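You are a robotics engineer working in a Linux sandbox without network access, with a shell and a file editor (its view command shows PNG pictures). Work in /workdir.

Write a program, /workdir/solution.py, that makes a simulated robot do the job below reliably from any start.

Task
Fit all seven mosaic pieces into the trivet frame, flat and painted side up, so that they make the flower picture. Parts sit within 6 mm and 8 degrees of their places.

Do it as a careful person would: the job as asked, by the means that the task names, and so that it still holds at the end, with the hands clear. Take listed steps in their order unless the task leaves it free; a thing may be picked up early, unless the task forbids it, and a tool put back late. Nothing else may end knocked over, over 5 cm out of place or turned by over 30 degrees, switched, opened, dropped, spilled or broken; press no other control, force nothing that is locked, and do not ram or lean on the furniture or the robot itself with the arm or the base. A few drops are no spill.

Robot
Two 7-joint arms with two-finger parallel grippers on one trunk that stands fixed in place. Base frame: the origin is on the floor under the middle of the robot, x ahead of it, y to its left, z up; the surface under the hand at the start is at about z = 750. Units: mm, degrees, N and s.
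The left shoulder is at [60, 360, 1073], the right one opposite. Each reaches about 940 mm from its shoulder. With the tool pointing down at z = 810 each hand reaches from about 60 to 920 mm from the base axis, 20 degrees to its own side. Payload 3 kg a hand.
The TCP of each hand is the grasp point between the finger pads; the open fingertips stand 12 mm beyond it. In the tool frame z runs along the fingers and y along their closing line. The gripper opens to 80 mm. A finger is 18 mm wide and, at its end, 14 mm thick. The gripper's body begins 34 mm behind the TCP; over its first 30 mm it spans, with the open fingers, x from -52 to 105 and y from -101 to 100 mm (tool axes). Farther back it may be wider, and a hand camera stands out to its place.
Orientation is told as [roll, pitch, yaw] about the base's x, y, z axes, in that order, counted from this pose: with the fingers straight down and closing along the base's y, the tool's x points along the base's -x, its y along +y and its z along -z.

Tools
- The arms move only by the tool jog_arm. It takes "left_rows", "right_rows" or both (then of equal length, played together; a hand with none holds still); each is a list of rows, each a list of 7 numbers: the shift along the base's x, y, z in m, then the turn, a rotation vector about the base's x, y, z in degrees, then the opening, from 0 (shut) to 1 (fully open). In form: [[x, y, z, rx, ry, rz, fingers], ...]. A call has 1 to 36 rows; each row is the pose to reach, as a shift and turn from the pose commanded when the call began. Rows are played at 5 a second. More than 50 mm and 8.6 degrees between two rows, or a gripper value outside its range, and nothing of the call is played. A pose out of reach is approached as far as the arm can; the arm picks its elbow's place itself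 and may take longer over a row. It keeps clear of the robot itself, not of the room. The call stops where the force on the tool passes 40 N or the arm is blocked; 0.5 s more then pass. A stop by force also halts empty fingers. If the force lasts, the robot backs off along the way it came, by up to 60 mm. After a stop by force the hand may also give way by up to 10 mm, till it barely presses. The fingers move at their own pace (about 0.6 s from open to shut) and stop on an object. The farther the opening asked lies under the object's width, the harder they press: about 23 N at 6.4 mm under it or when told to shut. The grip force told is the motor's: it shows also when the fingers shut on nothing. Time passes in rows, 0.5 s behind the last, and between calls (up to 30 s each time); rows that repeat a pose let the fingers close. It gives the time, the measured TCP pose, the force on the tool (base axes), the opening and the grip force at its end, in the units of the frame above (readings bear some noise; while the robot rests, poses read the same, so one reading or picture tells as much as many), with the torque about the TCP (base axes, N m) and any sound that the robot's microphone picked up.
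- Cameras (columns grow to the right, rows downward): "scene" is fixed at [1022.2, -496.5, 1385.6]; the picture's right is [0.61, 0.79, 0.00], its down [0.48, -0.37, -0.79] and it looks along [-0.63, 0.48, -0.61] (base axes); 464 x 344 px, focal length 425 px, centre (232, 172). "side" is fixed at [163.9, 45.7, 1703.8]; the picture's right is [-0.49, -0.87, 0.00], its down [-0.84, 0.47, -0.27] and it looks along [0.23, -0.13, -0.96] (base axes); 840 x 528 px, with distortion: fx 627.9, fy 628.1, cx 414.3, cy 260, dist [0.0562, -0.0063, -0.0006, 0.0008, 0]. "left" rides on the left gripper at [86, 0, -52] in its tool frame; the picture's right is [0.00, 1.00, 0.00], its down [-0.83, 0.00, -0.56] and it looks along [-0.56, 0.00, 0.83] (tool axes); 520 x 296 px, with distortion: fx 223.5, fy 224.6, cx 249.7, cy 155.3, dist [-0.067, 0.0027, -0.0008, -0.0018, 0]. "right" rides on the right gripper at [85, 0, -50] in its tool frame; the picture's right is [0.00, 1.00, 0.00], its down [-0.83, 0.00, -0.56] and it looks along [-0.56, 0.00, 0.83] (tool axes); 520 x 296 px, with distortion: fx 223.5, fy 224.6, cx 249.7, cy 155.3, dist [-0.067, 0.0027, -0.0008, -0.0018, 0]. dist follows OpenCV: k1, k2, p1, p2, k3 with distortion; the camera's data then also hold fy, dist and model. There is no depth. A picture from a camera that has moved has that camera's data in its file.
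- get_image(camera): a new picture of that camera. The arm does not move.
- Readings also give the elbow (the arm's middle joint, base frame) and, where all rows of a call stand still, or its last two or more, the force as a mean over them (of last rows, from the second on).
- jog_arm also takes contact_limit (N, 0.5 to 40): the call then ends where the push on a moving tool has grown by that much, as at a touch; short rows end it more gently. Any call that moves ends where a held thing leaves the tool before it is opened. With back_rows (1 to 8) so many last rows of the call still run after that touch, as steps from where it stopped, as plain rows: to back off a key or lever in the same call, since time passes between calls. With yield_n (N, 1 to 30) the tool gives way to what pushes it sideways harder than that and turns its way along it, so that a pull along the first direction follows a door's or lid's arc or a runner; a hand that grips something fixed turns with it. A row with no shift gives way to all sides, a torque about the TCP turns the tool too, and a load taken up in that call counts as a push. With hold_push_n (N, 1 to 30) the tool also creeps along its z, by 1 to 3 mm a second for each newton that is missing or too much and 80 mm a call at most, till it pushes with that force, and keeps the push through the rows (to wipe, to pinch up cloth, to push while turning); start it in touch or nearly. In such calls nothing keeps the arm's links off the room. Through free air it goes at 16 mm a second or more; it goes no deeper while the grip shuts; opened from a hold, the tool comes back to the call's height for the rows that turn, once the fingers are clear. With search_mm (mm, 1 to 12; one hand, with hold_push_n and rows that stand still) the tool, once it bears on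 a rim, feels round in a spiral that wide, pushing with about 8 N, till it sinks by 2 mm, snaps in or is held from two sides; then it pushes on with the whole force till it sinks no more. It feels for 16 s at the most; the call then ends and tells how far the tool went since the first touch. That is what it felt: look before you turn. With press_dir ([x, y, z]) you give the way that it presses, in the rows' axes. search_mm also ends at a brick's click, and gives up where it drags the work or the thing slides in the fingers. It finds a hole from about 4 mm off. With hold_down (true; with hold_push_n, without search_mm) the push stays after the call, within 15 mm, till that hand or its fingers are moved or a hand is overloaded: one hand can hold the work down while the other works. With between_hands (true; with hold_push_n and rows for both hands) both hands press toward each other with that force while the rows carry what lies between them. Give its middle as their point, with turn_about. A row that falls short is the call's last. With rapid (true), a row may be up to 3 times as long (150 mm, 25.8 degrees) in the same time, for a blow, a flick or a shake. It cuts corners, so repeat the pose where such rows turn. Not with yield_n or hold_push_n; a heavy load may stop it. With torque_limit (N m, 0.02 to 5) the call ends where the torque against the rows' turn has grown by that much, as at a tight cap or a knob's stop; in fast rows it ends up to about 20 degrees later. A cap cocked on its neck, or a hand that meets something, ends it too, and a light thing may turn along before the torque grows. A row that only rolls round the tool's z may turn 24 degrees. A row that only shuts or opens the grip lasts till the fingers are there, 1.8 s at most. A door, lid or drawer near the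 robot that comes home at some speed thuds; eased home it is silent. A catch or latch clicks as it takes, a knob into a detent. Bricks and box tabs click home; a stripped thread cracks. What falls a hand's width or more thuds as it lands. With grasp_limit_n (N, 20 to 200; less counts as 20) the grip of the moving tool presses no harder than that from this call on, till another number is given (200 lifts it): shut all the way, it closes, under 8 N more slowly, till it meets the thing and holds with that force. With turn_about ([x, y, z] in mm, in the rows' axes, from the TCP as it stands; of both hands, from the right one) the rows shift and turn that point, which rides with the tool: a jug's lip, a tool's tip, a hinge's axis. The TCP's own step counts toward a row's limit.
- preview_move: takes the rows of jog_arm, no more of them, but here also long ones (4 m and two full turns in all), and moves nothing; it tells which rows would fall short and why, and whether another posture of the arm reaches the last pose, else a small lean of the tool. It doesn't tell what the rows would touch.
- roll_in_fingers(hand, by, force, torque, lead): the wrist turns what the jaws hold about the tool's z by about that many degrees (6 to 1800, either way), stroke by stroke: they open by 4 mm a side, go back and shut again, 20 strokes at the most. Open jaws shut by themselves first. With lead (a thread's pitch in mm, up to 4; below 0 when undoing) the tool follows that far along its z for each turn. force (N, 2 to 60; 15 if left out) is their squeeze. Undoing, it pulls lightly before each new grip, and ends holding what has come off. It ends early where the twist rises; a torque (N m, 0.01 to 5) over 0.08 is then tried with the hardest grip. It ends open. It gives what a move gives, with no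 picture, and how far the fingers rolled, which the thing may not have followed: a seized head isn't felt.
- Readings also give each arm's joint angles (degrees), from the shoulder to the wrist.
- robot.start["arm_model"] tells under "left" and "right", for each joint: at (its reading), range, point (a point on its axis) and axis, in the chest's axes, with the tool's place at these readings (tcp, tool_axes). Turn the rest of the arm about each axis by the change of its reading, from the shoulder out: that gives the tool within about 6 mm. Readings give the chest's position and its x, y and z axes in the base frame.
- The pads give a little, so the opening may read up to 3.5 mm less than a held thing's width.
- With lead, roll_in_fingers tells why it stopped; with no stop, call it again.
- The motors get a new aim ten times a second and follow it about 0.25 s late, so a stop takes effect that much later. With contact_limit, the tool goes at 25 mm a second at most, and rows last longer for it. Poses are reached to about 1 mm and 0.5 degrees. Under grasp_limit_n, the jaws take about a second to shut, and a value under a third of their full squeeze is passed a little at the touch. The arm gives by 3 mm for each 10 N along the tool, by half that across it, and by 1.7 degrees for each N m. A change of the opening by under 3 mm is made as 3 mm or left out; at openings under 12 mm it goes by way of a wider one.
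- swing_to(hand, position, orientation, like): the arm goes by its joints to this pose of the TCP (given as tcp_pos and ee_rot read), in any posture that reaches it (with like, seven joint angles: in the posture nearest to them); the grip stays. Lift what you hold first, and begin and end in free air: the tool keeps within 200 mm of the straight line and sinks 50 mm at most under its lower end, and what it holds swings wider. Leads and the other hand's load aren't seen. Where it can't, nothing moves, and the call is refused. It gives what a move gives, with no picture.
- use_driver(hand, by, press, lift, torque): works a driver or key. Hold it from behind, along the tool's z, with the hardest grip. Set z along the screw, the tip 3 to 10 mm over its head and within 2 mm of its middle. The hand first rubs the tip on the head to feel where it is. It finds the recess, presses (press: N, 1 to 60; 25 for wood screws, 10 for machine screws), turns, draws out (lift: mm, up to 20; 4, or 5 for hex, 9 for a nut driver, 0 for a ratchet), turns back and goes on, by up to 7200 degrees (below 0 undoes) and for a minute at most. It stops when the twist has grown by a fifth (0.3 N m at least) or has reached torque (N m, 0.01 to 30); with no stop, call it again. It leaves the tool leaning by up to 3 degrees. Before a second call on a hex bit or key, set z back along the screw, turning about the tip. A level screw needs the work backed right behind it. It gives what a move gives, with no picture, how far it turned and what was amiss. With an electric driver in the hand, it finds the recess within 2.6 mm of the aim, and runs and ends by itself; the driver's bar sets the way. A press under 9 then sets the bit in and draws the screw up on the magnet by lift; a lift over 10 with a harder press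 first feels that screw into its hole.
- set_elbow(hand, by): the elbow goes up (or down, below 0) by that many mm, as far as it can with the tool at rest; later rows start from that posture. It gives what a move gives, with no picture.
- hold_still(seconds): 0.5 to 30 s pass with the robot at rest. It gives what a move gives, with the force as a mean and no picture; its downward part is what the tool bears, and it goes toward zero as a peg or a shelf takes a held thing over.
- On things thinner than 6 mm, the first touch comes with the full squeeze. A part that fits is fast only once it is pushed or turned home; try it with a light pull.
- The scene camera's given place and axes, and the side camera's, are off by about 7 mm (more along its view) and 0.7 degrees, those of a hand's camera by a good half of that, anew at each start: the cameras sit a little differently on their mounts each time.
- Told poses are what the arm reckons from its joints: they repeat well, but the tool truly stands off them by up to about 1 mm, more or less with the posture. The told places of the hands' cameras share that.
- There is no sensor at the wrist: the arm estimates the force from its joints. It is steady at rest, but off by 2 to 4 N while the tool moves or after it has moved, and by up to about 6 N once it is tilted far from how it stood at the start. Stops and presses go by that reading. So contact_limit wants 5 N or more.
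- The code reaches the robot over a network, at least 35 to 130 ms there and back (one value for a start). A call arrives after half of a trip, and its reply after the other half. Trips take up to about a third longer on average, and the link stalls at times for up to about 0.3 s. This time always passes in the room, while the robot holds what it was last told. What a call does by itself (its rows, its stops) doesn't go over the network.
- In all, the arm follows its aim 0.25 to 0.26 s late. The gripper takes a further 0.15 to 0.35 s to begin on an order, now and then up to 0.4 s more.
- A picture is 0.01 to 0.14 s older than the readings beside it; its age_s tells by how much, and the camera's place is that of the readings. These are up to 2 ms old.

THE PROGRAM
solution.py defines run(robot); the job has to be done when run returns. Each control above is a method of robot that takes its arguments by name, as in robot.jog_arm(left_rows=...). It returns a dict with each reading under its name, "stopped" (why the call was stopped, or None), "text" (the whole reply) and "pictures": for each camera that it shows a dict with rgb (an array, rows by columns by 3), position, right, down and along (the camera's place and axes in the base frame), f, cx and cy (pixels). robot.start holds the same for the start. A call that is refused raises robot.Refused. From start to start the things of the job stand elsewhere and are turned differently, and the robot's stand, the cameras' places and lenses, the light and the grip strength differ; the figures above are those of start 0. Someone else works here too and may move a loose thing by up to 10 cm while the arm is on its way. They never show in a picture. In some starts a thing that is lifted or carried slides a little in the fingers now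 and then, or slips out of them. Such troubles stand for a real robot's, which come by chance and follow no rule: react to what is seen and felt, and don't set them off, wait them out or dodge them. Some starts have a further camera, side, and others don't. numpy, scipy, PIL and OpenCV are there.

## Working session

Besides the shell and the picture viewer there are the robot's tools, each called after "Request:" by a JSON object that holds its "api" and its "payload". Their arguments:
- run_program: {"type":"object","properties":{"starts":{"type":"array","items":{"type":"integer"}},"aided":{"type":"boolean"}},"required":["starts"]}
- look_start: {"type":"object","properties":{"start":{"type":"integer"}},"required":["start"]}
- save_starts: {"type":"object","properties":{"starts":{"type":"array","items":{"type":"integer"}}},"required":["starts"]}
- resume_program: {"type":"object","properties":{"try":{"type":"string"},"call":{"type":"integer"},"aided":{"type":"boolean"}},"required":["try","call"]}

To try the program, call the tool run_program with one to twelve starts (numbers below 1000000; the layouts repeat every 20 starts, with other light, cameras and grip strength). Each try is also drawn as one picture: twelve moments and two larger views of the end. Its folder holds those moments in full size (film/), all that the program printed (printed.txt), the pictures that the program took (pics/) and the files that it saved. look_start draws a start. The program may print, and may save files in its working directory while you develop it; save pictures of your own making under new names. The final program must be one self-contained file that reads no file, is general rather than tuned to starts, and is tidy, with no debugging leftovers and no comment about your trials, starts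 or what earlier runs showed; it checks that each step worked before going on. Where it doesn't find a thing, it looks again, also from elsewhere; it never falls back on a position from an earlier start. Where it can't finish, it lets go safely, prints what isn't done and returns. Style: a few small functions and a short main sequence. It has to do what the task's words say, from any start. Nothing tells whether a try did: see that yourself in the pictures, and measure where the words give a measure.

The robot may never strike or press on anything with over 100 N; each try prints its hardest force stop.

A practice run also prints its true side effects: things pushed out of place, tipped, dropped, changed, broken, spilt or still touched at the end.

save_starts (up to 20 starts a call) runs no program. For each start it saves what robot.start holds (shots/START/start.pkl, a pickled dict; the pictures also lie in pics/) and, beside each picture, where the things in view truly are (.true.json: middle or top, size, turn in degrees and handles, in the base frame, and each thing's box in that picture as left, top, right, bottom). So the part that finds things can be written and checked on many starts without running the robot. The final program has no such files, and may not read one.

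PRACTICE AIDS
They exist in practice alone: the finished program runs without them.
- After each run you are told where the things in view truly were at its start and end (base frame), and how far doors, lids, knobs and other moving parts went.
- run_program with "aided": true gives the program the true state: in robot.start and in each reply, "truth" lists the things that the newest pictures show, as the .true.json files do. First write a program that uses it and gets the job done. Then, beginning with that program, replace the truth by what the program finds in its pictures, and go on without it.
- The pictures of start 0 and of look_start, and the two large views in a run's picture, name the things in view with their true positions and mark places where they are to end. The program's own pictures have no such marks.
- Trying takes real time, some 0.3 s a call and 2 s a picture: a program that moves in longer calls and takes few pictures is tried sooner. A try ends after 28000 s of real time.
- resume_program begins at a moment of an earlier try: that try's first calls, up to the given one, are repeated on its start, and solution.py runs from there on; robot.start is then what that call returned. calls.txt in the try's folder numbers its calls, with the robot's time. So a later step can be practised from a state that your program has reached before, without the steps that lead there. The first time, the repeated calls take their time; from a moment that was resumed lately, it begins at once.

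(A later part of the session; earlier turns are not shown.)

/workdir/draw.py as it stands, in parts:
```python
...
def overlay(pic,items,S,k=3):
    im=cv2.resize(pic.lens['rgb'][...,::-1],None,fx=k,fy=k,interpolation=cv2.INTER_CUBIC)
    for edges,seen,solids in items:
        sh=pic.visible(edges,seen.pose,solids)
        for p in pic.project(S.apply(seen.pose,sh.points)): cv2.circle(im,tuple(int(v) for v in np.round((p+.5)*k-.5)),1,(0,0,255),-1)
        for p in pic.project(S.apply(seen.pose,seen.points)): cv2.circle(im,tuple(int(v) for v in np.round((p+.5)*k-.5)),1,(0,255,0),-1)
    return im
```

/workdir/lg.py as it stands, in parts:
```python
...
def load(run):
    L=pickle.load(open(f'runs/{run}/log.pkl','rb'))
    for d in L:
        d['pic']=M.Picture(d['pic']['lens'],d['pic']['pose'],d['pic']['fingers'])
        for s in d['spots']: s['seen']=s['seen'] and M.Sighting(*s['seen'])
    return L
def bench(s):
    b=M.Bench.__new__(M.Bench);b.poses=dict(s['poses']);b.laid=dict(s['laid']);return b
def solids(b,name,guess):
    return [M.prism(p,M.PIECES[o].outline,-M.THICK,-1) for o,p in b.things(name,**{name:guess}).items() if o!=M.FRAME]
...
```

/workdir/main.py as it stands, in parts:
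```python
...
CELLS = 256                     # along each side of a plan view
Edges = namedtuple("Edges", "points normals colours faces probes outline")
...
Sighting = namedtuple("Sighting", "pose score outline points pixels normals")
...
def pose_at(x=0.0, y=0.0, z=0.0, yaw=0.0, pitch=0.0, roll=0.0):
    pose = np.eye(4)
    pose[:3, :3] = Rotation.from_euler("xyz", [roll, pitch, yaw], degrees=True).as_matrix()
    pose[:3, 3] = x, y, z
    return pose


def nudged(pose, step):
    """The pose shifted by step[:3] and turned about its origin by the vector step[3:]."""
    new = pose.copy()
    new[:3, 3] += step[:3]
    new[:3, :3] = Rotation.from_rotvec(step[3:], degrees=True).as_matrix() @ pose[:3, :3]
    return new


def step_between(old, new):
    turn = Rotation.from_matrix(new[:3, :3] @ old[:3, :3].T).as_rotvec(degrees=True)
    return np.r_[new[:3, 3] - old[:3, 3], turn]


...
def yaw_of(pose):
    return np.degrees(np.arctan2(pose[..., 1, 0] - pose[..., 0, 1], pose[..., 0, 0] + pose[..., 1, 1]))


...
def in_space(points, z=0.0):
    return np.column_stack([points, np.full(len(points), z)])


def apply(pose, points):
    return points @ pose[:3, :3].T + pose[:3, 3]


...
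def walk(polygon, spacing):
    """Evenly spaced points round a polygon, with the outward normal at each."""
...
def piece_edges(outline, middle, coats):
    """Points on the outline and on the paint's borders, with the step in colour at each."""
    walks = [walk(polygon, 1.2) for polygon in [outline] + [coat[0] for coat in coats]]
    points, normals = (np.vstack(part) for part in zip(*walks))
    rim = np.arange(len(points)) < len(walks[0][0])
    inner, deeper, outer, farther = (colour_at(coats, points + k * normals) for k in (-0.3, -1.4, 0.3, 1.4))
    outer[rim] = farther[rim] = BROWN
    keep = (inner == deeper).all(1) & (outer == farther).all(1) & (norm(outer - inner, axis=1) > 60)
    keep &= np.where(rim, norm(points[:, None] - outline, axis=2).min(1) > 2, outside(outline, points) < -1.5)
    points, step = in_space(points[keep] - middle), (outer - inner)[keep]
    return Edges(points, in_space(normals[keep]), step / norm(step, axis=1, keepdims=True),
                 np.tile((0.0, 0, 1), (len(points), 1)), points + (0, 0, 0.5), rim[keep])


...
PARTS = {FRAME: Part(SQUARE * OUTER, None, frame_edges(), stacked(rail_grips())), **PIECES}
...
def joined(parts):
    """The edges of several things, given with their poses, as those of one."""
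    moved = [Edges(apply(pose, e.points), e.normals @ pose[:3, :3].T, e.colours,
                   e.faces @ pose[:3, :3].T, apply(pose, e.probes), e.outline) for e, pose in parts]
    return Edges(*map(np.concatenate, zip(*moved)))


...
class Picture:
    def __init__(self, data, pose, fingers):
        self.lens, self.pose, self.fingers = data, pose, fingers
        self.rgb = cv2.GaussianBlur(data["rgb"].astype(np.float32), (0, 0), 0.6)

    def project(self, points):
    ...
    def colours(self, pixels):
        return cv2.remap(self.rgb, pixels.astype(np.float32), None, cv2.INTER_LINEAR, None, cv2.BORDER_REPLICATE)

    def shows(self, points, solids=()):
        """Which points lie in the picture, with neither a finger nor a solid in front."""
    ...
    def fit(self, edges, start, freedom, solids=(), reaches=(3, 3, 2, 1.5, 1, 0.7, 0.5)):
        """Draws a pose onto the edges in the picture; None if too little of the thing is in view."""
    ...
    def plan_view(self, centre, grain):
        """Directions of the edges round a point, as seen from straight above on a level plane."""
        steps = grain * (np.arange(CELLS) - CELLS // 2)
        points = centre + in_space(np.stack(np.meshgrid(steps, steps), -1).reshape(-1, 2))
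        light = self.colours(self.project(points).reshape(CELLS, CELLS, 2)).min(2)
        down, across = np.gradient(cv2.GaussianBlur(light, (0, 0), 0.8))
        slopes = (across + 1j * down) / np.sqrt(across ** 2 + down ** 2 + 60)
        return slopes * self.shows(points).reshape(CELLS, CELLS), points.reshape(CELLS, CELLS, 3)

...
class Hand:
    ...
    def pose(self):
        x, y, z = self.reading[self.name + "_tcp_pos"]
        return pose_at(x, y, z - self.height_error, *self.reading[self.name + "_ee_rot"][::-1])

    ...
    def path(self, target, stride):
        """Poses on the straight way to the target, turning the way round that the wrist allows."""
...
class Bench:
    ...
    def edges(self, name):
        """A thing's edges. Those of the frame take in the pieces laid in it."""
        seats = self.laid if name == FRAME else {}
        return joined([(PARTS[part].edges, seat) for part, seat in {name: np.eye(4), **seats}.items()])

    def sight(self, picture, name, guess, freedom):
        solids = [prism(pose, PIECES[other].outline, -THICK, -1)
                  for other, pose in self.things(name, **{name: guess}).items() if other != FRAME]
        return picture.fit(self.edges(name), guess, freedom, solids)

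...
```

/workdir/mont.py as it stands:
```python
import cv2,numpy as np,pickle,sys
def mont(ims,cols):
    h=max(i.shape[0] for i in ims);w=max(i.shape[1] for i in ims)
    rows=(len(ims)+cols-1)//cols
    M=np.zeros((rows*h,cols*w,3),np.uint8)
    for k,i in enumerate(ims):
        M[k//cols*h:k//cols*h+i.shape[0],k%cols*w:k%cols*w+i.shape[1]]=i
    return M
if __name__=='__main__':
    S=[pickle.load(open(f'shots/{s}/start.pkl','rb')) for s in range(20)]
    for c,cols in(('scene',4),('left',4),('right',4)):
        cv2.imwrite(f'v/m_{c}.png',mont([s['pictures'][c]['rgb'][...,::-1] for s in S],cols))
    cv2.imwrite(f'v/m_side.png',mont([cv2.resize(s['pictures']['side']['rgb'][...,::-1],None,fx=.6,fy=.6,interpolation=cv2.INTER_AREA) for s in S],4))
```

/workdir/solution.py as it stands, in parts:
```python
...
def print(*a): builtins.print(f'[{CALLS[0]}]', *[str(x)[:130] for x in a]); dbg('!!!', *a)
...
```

View /workdir/v/a.png

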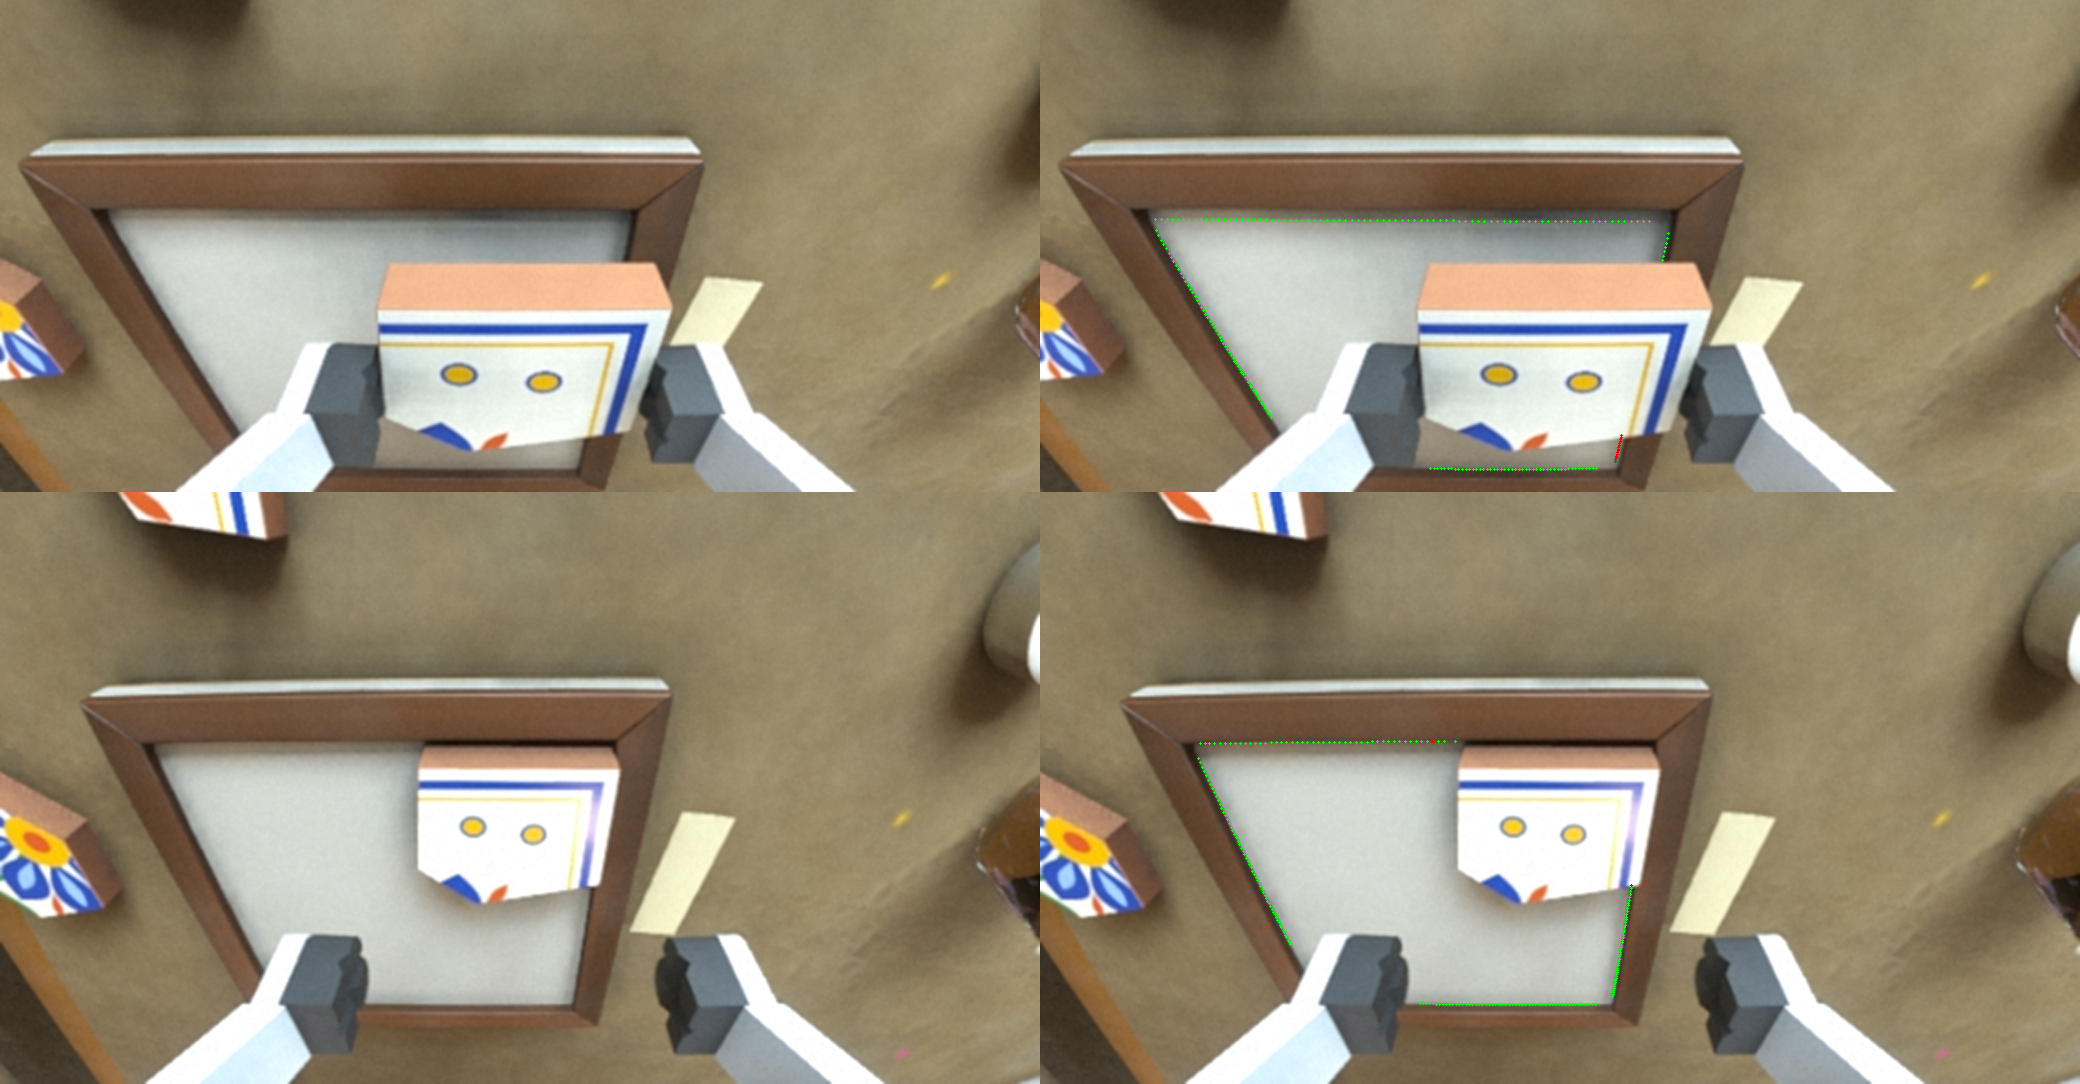

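```bash
cd /workdir && cat > t_frame.py <<'EOF'
import lg,pickle,glob,os,numpy as np,cv2,sys
import main as M
from numpy.linalg import norm,inv
def dataset():
    if os.path.exists('v/frames.pkl'): return pickle.load(open('v/frames.pkl','rb'))
    out=[]
    for r in sorted(glob.glob('runs/011_*')):
        L=pickle.load(open(r+'/log.pkl','rb'));got=[]
        for k,d in enumerate(L):
            t=[x for x in d['truth'] or [] if x['name']==M.FRAME]
            for s in d['spots']:
                if s['name']==M.FRAME and t:
                    T=M.pose_at(*t[0]['centre'][:2],762,t[0]['yaw'])
                    if norm((T-s['guess'])[:2,3])>10: continue
                    T=T@M.pose_at(yaw=90*np.round((M.yaw_of(s['guess'])-M.yaw_of(T))/90))
                    key=tuple(np.round(d['pic']['pose'][:3,3]/8))
                    if key in got: continue
                    got.append(key)
                    out.append(dict(run=r[5:],k=k,hand=d['hand'],pic=d['pic'],truth=T,poses=s['poses'],laid=s['laid'],old=s['seen'] and s['seen'][0]))
    pickle.dump(out,open('v/frames.pkl','wb'));return out
def picture(d): return M.Picture(d['pic']['lens'],d['pic']['pose'],d['pic']['fingers'])
def evaluate(edges,label,verbose=False,freedom=M.FLAT):
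    rng=np.random.default_rng(0);rows=[]
    for d in D:
        b=lg.bench(d);p=picture(d)
        start=M.nudged(d['truth'],np.r_[rng.uniform(-2,2,2),0,0,0,rng.uniform(-1,1)])
        seen=p.fit(edges,start,freedom,lg.solids(b,M.FRAME,d['truth']))
        rows.append(np.r_[M.step_between(d['truth'],seen.pose),seen.score,len(seen.points)] if seen else np.full(8,np.nan))
    rows=np.array(rows);res=rows.copy()
    for key in {(d['run'],d['hand'],tuple(d['truth'][:2,3])) for d in D}:
        m=np.array([(d['run'],d['hand'],tuple(d['truth'][:2,3]))==key for d in D])
        if m.sum()>=4: res[m,:2]-=np.nanmedian(rows[m,:2],0);res[m,5]-=np.nanmedian(rows[m,5])
    few=np.array([len(d['laid'])<2 for d in D])
    for nm,m in (('<2 laid',few),('more',~few)):
        e=norm(res[m,:2],axis=1);ok=~np.isnan(e);e=e[ok]
        print(f"{label:22}{nm:8} n{m.sum()} none {(~ok).sum()} xy pct50/90/97/max",np.percentile(e,[50,90,97,100]).round(2),'yaw',np.nanpercentile(abs(res[m,5]),[50,90,100]).round(2),'score',np.nanpercentile(rows[m,6],[0,3,10,50]).round(2),'bias',np.nanmean(rows[m,:3],0).round(2))
    if verbose:
        for d,r,q in zip(D,rows,res):
            if not (norm(q[:2])<1.3 and r[6]>0.6): print('  ',d['run'],d['k'],d['hand'],len(d['laid']),r.round(2))
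    return rows
D=dataset()
if __name__=='__main__':
    print(len(D));evaluate(M.PARTS[M.FRAME].edges,'current')
EOF
python t_frame.py
python - <<'EOF'
s=open('/workdir/main.py').read()
def rep(a,b):
    global s
    assert s.count(a)==1,(s.count(a),a)
    s=s.replace(a,b)
rep('''        self.rgb = cv2.GaussianBlur(data["rgb"].astype(np.float32), (0, 0), 0.6)
''','''        rgb = data["rgb"].astype(np.float32)
        self.rgb = np.dstack([cv2.GaussianBlur(rgb, (0, 0), 0.6),
                              cv2.GaussianBlur(3 * (rgb[..., 1] - rgb[..., 0]), (0, 0), 1.0)])
''')
rep('''    points, step = in_space(points[keep] - middle), (outer - inner)[keep]
''','''    points, step = in_space(points[keep] - middle), in_space((outer - inner)[keep])
''')
rep('reshape(CELLS, CELLS, 2)).min(2)','reshape(CELLS, CELLS, 2))[..., :3].min(2)')
open('/workdir/main.py','w').write(s)
EOF
cat > t_frame2.py <<'EOF'
from t_frame import *
def line(half,z,colour,face,probe,margin=6):
    points,normals=M.walk(M.SQUARE*half,1.5);keep=np.abs(points).min(1)<half-margin
    points,normals=points[keep],M.in_space(normals[keep])
    return M.Edges(M.in_space(points,z),normals,np.tile(colour,(len(points),1)),face*normals,M.in_space(points,probe[1])+probe[0]*normals,np.ones(len(points),bool)),np.eye(4)
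red=(0,0,0,-1.0);unred=(0,0,0,1.0);dark=(-.58,-.58,-.58,0)
lip=lambda c=red,h=66.5:line(h,0,c,1,(-6,-3.5))
foot=lambda c=red:line(66.5,-4,c,-1,(-6,-3.5))
outer=lambda c=unred,h=79:line(h,0,c,-1,(0,0.5))
if __name__=='__main__':
    evaluate(M.joined([lip(),outer()]),'lip+outer')
    evaluate(M.joined([lip(),outer(),foot()]),'lip+outer+redfoot')
    evaluate(M.joined([lip(),outer(),foot(dark)]),'lip+outer+darkfoot')
    evaluate(M.joined([lip(),foot(dark)]),'lip+darkfoot')
EOF
python t_frame2.py
```

```text
156
current               <2 laid  n76 none 0 xy pct50/90/97/max [0.79 3.47 4.82 5.66] yaw [0.07 0.37 0.54] score [0.42 0.59 0.81 0.96] bias [-0.16 -0.52  0.21]
current               more     n80 none 58 xy pct50/90/97/max [1.05 2.81 4.23 4.56] yaw [0.16 0.48 2.85] score [0.62 0.67 0.74 0.9 ] bias [ 0.14  0.7  -0.  ]
lip+outer             <2 laid  n76 none 0 xy pct50/90/97/max [ 0.62  2.04  4.49 13.66] yaw [0.11 0.39 1.76] score [0.07 0.15 0.26 0.52] bias [ 0.22 -0.39  0.18]
lip+outer             more     n80 none 0 xy pct50/90/97/max [ 1.38  7.33 13.61 30.36] yaw [ 0.21  2.18 16.71] score [0.   0.   0.01 0.23] bias [0.06 0.18 0.18]
lip+outer+redfoot     <2 laid  n76 none 0 xy pct50/90/97/max [0.68 1.91 2.69 4.5 ] yaw [0.12 0.37 0.72] score [0.16 0.28 0.32 0.52] bias [-0.26 -0.03  0.5 ]
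lip+outer+redfoot     more     n80 none 0 xy pct50/90/97/max [1.08 3.64 5.98 8.7 ] yaw [0.19 1.57 7.42] score [0.   0.01 0.05 0.25] bias [-0.06 -0.58  0.18]
lip+outer+darkfoot    <2 laid  n76 none 0 xy pct50/90/97/max [0.6  1.57 3.47 5.31] yaw [0.08 0.28 0.79] score [0.44 0.46 0.5  0.65] bias [-0.14 -0.2   0.29]
lip+outer+darkfoot    more     n80 none 0 xy pct50/90/97/max [ 1.11  5.69 14.74 54.93] yaw [0.13 1.06 8.96] score [0.02 0.07 0.16 0.34] bias [0.06 0.54 0.2 ]
lip+darkfoot          <2 laid  n76 none 0 xy pct50/90/97/max [0.61 2.12 4.   5.37] yaw [0.07 0.32 0.66] score [0.63 0.76 0.8  0.95] bias [-0.18 -0.3   0.27]
lip+darkfoot          more     n80 none 58 xy pct50/90/97/max [1.12 3.56 5.67 7.39] yaw [0.1  0.38 2.53] score [0.37 0.4  0.58 0.91] bias [0.11 0.31 0.09]
```

```bash
cd /workdir && python -c "import matplotlib" ; cat > t_prof.py <<'EOF'
from t_frame2 import *
E=M.joined([lip(),foot(dark)])
sel=[d for d in D if len(d['laid'])<2]
rng=np.random.default_rng(1);tiles=[]
for d in [sel[i] for i in rng.permutation(len(sel))]:
    p=picture(d);b=lg.bench(d);so=lg.solids(b,M.FRAME,d['truth'])
    s=p.fit(E,d['truth'],M.FLAT,so)
    if s is None or s.score<0.9 or len(s.points)<200 or norm((s.pose-d['truth'])[:2,3])>1.6: continue
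    # rectified picture on the rim's plane
    g=np.arange(-95,95,0.4);P=M.apply(s.pose,M.in_space(np.stack(np.meshgrid(g,g),-1).reshape(-1,2)))
    im=cv2.remap(p.lens['rgb'],p.project(P).reshape(len(g),len(g),2).astype(np.float32),None,cv2.INTER_CUBIC)[...,::-1].copy()
    for h in (66.5,79):
        for t in np.arange(-h,h,6):
            for x,y in((t,h),(t,-h),(h,t),(-h,t)): im[int(round((y+95)/.4)),int(round((x+95)/.4))]=(0,255,0)
    c=M.apply(inv(s.pose),p.pose[None,:3,3])[0]
    cv2.putText(im,f"{d['run'][4:]}:{d['k']} cam {c.round()}",(80,240),0,.5,(0,0,255),1)
    tiles.append(im)
    if len(tiles)==12:break
from mont import mont
cv2.imwrite('v/a.png',mont(tiles,4))
EOF
python t_prof.py
```

```text
Traceback (most recent call last):
  File "<string>", line 1, in <module>
    import matplotlib
ModuleNotFoundError: No module named 'matplotlib'
```

View /workdir/v/a.png

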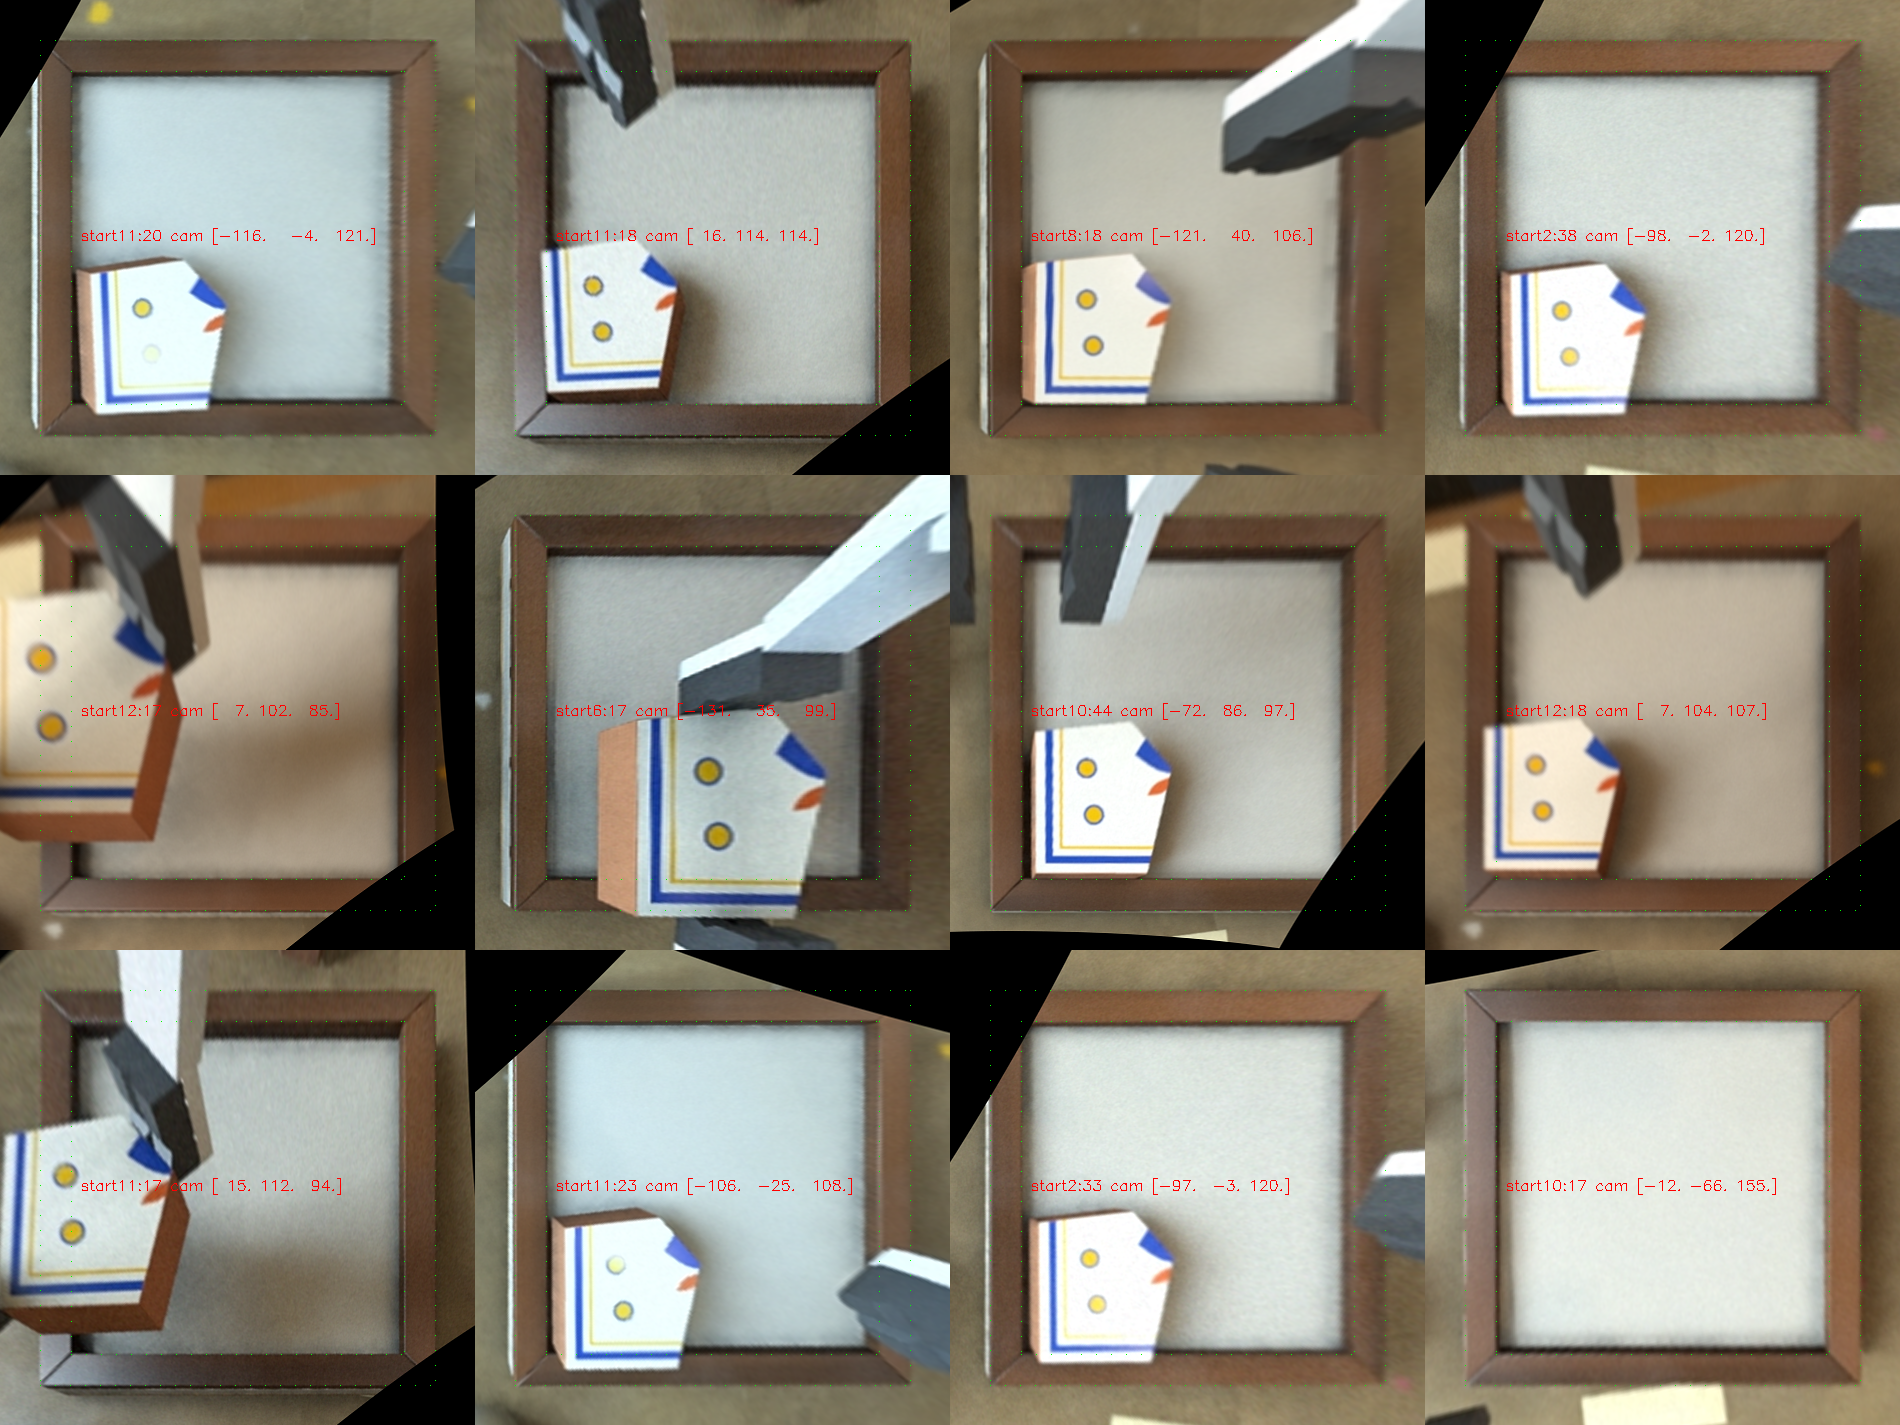

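```bash
cd /workdir && python - <<'EOF'
s=open('/workdir/main.py').read()
def rep(a,b):
    global s
    assert s.count(a)==1,(s.count(a),a)
    s=s.replace(b,a) if False else s.replace(a,b)
rep('''        rgb = data["rgb"].astype(np.float32)
        self.rgb = np.dstack([cv2.GaussianBlur(rgb, (0, 0), 0.6),
                              cv2.GaussianBlur(3 * (rgb[..., 1] - rgb[..., 0]), (0, 0), 1.0)])
''','''        self.rgb = cv2.GaussianBlur(data["rgb"].astype(np.float32), (0, 0), 0.6)
''')
rep('in_space((outer - inner)[keep])','(outer - inner)[keep]')
rep('reshape(CELLS, CELLS, 2))[..., :3].min(2)','reshape(CELLS, CELLS, 2)).min(2)')
open('/workdir/main.py','w').write(s)
EOF
cat > t_align.py <<'EOF'
from t_frame import *
from itertools import product
from scipy.ndimage import gaussian_filter1d
LINES=[(66.5,0,0),(66.5,-4,-1),(79,0,0),(79,-4,1),(79,-12,1)]
def rail_lines(lines=LINES):
    P=[];N=[];F=[]
    for (half,z,face),turn,mid in product(lines,range(0,360,90),np.arange(-50,51,20)):
        R=M.pose_at(yaw=turn)
        P.append(M.apply(R,M.in_space(np.column_stack([np.full(13,half),mid+np.linspace(-9,9,13)]),z)));N.append(R[:3,0]);F.append(face)
    return np.array(P),np.array(N),np.array(F)
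def align(p,pose,solids,L,chroma=3,power=.5,sharp=0,prior=0.02,reach=6,rounds=2,floor=0):
    P,N,F=L;start=pose
    for r in range(rounds):
        eye=M.apply(inv(pose),p.pose[None,:3,3])[0]
        seen=p.shows(M.apply(pose,P.reshape(-1,3)+(0,0,.5)),solids).reshape(len(P),-1)
        keep=(seen.mean(1)>.95)&(((eye-P[:,6])*N).sum(1)*F>=0)
        if keep.sum()<6: return None
        pts,n=P[keep],N[keep];off=np.arange(-10,10.1,.2)
        px=p.project(M.apply(pose,(pts[:,:,None]+off[:,None]*n[:,None,None]).reshape(-1,3))).reshape(len(pts),13,len(off),2)
        prof=p.colours(px.reshape(-1,len(off),2)).reshape(len(pts),13,len(off),3).mean(1)
        t=px[:,-1,50]-px[:,0,50];t/=norm(t,axis=1,keepdims=True);a=px[:,6,55]-px[:,6,45]
        scale=abs(t[:,0]*a[:,1]-t[:,1]*a[:,0])/10   # px per sample
        g=np.gradient(prof,axis=1)/scale[:,None,None]
        grey=g.mean(2,keepdims=True);g=grey+chroma*(g-grey)
        st=norm(g,axis=2)
        st=(st+floor)**power
        if sharp: st=st-sharp*np.array([gaussian_filter1d(s,2/c,mode='nearest') for s,c in zip(st,scale)])
        lever=np.radians(np.cross(pts[:,6],n)[:,2])
        k=reach if r==0 else 1
        steps=np.array(list(product(*[np.linspace(-k,k,25)]*2,np.linspace(-k/3,k/3,13))))
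        shift=steps@np.column_stack([n[:,:2],lever]).T
        total=sum(np.interp(shift[:,i],off,st[i]) for i in range(len(st)))
        done=M.step_between(np.eye(4),inv(start)@pose)[[0,1,5]]
        total=total-prior*((steps+done)**2).sum(1)
        b=steps[total.argmax()];pose=pose@M.pose_at(b[0],b[1],0,b[2])
    return pose
class Fake: pass
def ev(label,verbose=False,lines=LINES,**k):
    L=rail_lines(lines)
    def fit(self,edges,start,freedom,solids):
        q=align(self,start,solids,L,**k)
        return q if q is None else M.Sighting(q,1,1,[0],0,0)
    old=M.Picture.fit;M.Picture.fit=fit
    try: return evaluate(None,label,verbose)
    finally: M.Picture.fit=old
if __name__=='__main__':
    ev('base')
    ev('sharp1',sharp=1)
    ev('pow1 sharp1',sharp=1,power=1,prior=.1)
    ev('chroma2 sharp1',sharp=1,chroma=2)
    ev('chroma5 sharp1',sharp=1,chroma=5)
    ev('pow.3 sharp1',sharp=1,power=.3,prior=.01)
EOF
python t_align.py
```

```text
base                  <2 laid  n76 none 0 xy pct50/90/97/max [0.79 1.93 2.57 5.57] yaw [0.18 0.7  1.45] score [1. 1. 1. 1.] bias [-0.38 -0.01  0.  ]
base                  more     n80 none 0 xy pct50/90/97/max [1.64 5.04 6.7  7.56] yaw [0.2  0.96 2.91] score [1. 1. 1. 1.] bias [-0.43  0.14  0.  ]
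sharp1                <2 laid  n76 none 0 xy pct50/90/97/max [0.77 2.42 3.1  5.3 ] yaw [0.19 0.66 1.64] score [1. 1. 1. 1.] bias [-0.37 -0.15  0.  ]
sharp1                more     n80 none 0 xy pct50/90/97/max [1.87 4.34 5.08 6.72] yaw [0.25 0.93 2.91] score [1. 1. 1. 1.] bias [-0.16  0.5   0.  ]
pow1 sharp1           <2 laid  n76 none 0 xy pct50/90/97/max [0.95 3.56 5.67 8.03] yaw [0.2  0.7  2.08] score [1. 1. 1. 1.] bias [-0.4  -0.01  0.  ]
pow1 sharp1           more     n80 none 0 xy pct50/90/97/max [2.27 4.89 5.63 9.21] yaw [0.29 1.04 2.99] score [1. 1. 1. 1.] bias [-0.37  0.5   0.  ]
chroma2 sharp1        <2 laid  n76 none 0 xy pct50/90/97/max [0.79 2.46 4.42 5.91] yaw [0.21 0.62 1.64] score [1. 1. 1. 1.] bias [-0.41 -0.21  0.  ]
chroma2 sharp1        more     n80 none 0 xy pct50/90/97/max [1.88 4.84 5.39 6.7 ] yaw [0.25 0.95 2.91] score [1. 1. 1. 1.] bias [-0.08  0.56  0.  ]
chroma5 sharp1        <2 laid  n76 none 0 xy pct50/90/97/max [0.79 2.18 2.94 5.3 ] yaw [0.19 0.74 1.61] score [1. 1. 1. 1.] bias [-0.39 -0.16  0.  ]
chroma5 sharp1        more     n80 none 0 xy pct50/90/97/max [1.87 4.34 5.08 6.26] yaw [0.23 0.9  2.91] score [1. 1. 1. 1.] bias [-0.2   0.35  0.  ]
pow.3 sharp1          <2 laid  n76 none 0 xy pct50/90/97/max [0.76 2.18 3.15 5.94] yaw [0.23 0.74 1.64] score [1. 1. 1. 1.] bias [-0.41 -0.17  0.  ]
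pow.3 sharp1          more     n80 none 0 xy pct50/90/97/max [1.66 4.33 5.34 5.53] yaw [0.25 0.91 2.08] score [1. 1. 1. 1.] bias [-0.17  0.12  0.  ]
```

```bash
cd /workdir && cat > t_align2.py <<'EOF'
from t_align import *
from mont import mont
L=rail_lines();tiles=[]
rows=ev('base')
idx=[i for i,d in enumerate(D) if norm(rows[i,:2])>2.3]
idx=[i for i in idx if len(D[i]['laid'])<2][:6]+[i for i in idx if len(D[i]['laid'])>=2][::4][:6]
for i in idx:
    d=D[i];p=picture(d);pose=M.nudged(d['truth'],rows[i,:6])
    g=np.arange(-95,95,0.4);P=M.apply(pose,M.in_space(np.stack(np.meshgrid(g,g),-1).reshape(-1,2)))
    im=cv2.remap(p.lens['rgb'],p.project(P).reshape(len(g),len(g),2).astype(np.float32),None,cv2.INTER_CUBIC)[...,::-1].copy()
    for h in (66.5,79):
        for t in np.arange(-h,h,3):
            for x,y in((t,h),(t,-h),(h,t),(-h,t)): im[int(round((y+95)/.4)),int(round((x+95)/.4))]=(0,255,0)
    c=M.apply(inv(pose),p.pose[None,:3,3])[0];e=M.step_between(np.eye(4),inv(d['truth'])@pose)[[0,1,5]]
    cv2.putText(im,f"{d['run'][4:]}:{d['k']} cam {c.round()}",(80,240),0,.5,(0,0,255),1);cv2.putText(im,f"err {e.round(1)}",(80,260),0,.5,(0,0,255),1)
    tiles.append(im)
cv2.imwrite('v/a.png',mont(tiles,4))
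EOF
python t_align2.py
```

```text
base                  <2 laid  n76 none 0 xy pct50/90/97/max [0.79 1.93 2.57 5.57] yaw [0.18 0.7  1.45] score [1. 1. 1. 1.] bias [-0.38 -0.01  0.  ]
base                  more     n80 none 0 xy pct50/90/97/max [1.64 5.04 6.7  7.56] yaw [0.2  0.96 2.91] score [1. 1. 1. 1.] bias [-0.43  0.14  0.  ]
```

View /workdir/v/a.png

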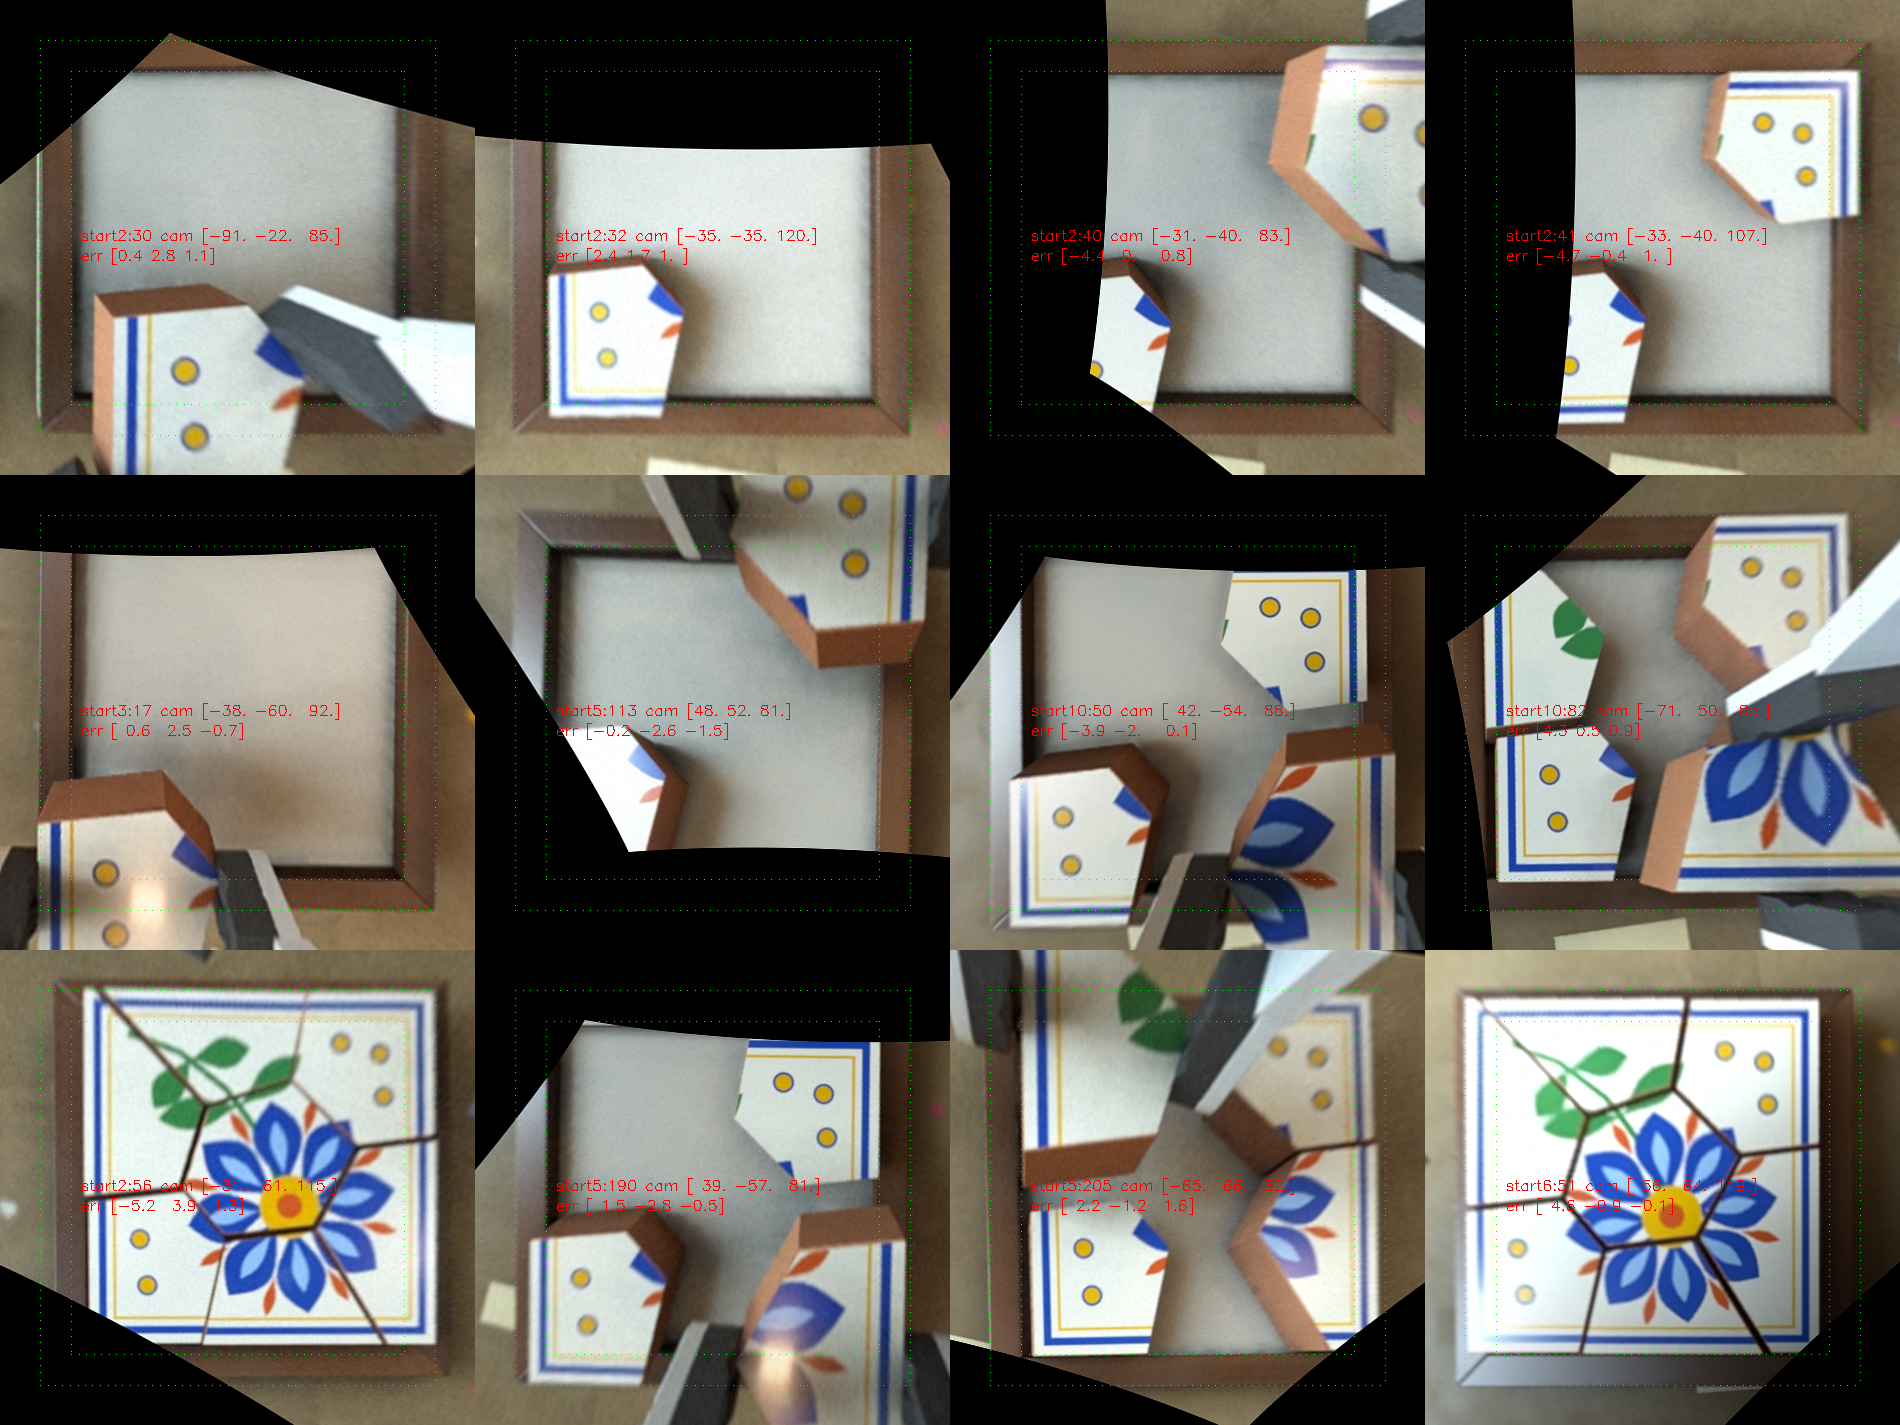

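```bash
cd /workdir && cat > t_align3.py <<'EOF'
from t_align import *
O=[(79,0,-1)]
ev('outer',lines=O,reach=4)
ev('outer sharp',lines=O,reach=4,sharp=1)
ev('outer sharp pow1',lines=O,reach=4,sharp=1,power=1,prior=.1)
ev('outer sharp ch6',lines=O,reach=4,sharp=1,chroma=6)
rows=ev('outer ch6',lines=O,reach=4,chroma=6)
for d,r in zip(D,rows):
    c=M.apply(inv(d['truth']),d['pic']['pose'][None,:3,3])[0]
    if c[2]>135: print(d['run'],d['k'],len(d['laid']),c.round(),r[[0,1,5]].round(1))
EOF
python t_align3.py
```

```text
outer                 <2 laid  n76 none 16 xy pct50/90/97/max [1.08 3.18 3.89 4.4 ] yaw [0.2  0.86 1.45] score [1. 1. 1. 1.] bias [-0.4  -0.38  0.  ]
outer                 more     n80 none 2 xy pct50/90/97/max [1.99 5.1  5.89 6.47] yaw [0.38 1.19 2.24] score [1. 1. 1. 1.] bias [-0.18  0.86  0.  ]
outer sharp           <2 laid  n76 none 16 xy pct50/90/97/max [1.22 2.76 3.87 4.14] yaw [0.23 0.8  1.57] score [1. 1. 1. 1.] bias [-0.27 -0.46  0.  ]
outer sharp           more     n80 none 2 xy pct50/90/97/max [1.85 4.5  5.52 5.81] yaw [0.35 1.18 2.24] score [1. 1. 1. 1.] bias [0.09 0.43 0.  ]
outer sharp pow1      <2 laid  n76 none 17 xy pct50/90/97/max [1.39 3.84 6.77 7.28] yaw [0.17 0.72 2.43] score [1. 1. 1. 1.] bias [-0.5  -0.15  0.  ]
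outer sharp pow1      more     n80 none 3 xy pct50/90/97/max [2.21 5.07 5.6  6.  ] yaw [0.34 1.11 2.63] score [1. 1. 1. 1.] bias [0.1  0.47 0.  ]
outer sharp ch6       <2 laid  n76 none 16 xy pct50/90/97/max [1.04 3.18 3.98 4.26] yaw [0.2  0.71 1.28] score [1. 1. 1. 1.] bias [-0.28 -0.5   0.  ]
outer sharp ch6       more     n80 none 1 xy pct50/90/97/max [1.69 3.88 5.22 6.09] yaw [0.35 1.07 2.23] score [1. 1. 1. 1.] bias [-0.    0.54  0.  ]
outer ch6             <2 laid  n76 none 16 xy pct50/90/97/max [1.09 3.51 4.18 5.89] yaw [0.22 0.89 1.36] score [1. 1. 1. 1.] bias [-0.54 -0.28  0.  ]
outer ch6             more     n80 none 1 xy pct50/90/97/max [2.17 5.25 5.77 6.29] yaw [0.38 1.2  2.23] score [1. 1. 1. 1.] bias [-0.26  1.    0.  ]
011_start10 17 0 [-11. -67. 155.] [0.  0.5 0. ]
011_start10 45 1 [-12. -67. 154.] [ 0.2  0.5 -0.5]
011_start2 57 7 [  7. -36. 164.] [ 0.5 -0.5  0.8]
011_start3 40 7 [  7. -46. 176.] [-0.4 -0.4 -0. ]
011_start5 17 0 [  7. -74. 154.] [-1.  -0.6 -0.2]
011_start5 242 7 [  6. -74. 154.] [-6.6  0.2  0.2]
011_start6 52 7 [-10. -75. 168.] [ 0.3 -1.  -0.1]
011_start8 49 7 [ -3. -40. 163.] [0.4 0.4 0.9]
```

```bash
cd /workdir && python - <<'EOF'
import lg,cv2,numpy as np,main as M
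from mont import mont
ims=[]
for r,n in (('011_start10',3),('011_start8',1),('011_start6',2)):
    L=lg.load(r);c=0
    for k,d in enumerate(L):
        for i,s in enumerate(d['spots']):
            if s['seen'] is None and (r!='011_start10' or d['call'] in (222,348,458)):
                print(r,k,d['call'],s['name'],list(s['laid']),[ (t['centre'],t['yaw']) for t in d['truth'] if np.hypot(*(np.array(t['centre'][:2])-s['guess'][:2,3]))<25],s['guess'][:3,3].round(1),M.yaw_of(s['guess']).round(1))
                b=lg.bench(s);seen=b.sight(d['pic'],s['name'],s['guess'],M.FLAT if s['name']==M.FRAME else M.FREE)
                print('   ',seen and (seen.score,seen.outline,M.step_between(s['guess'],seen.pose)))
                seen=seen or M.Sighting(s['guess'],0,0,np.zeros((0,3)),0,0)
                ims.append(cv2.resize(lg.draw.overlay(d['pic'],[(b.edges(s['name']),seen,lg.solids(b,s['name'],seen.pose))],M,2),None,fx=.85,fy=.85,interpolation=cv2.INTER_AREA))
cv2.imwrite('v/a.png',mont(ims,2))
EOF
```

```text
011_start10 56 222 trivet frame ['two dots', 'three dots', 'side petals', 'leaves'] [([723.0, 14.0, 756.0], 13.0)] [723.3  13.3 762. ] -77.6
    (np.float64(0.30236220472440944), np.float64(0.3834355828220859), array([-2.92,  0.11, -1.17,  1.28, -0.77, -2.13]))
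011_start10 87 348 trivet frame ['two dots', 'three dots', 'side petals', 'leaves'] [([723.0, 14.0, 756.0], 13.0)] [727.3  16.8 762. ] 102.7
    (np.float64(0.21877619446772842), np.float64(0.3701188455008489), array([-2.16,  1.6 , -0.32,  0.11, -0.31,  0.62]))
011_start10 126 458 trivet frame ['two dots', 'three dots', 'side petals', 'leaves'] [([723.0, 14.0, 756.0], 13.0)] [722.9  15.5 762. ] -77.0
    (np.float64(0.5107991360691144), np.float64(0.5403422982885085), array([-0.51, -0.98, -0.4 ,  0.01, -0.44,  0.09]))
011_start8 35 140 trivet frame ['two dots', 'three dots', 'side petals', 'leaves'] [([664.0, 126.0, 756.0], -94.0)] [663.6 124.3 762. ] -90.3
    (np.float64(0.6125101543460602), np.float64(0.4972067039106145), array([-1.  ,  0.19,  0.27, -0.15, -0.39, -0.02]))
011_start6 35 143 stem ['two dots', 'three dots', 'side petals', 'leaves', 'top petals'] [([645.0, 34.0, 785.0], -82.0)] [640.8  28.  791.4] -80.2
    (np.float64(0.25660377358490566), np.float64(0.6145833333333334), array([-0.65, -1.08, -0.33, -2.57, -0.07, -1.42]))
011_start6 41 168 stem ['two dots', 'three dots', 'side petals', 'leaves', 'top petals'] [([645.0, 33.0, 784.0], -77.0)] [641.6  26.7 790.2] -79.9
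    (np.float64(0.5040650406504065), np.float64(0.46875), array([ -1.56,  -4.49,  -7.46, -17.97,  -3.98,   7.  ]))
```

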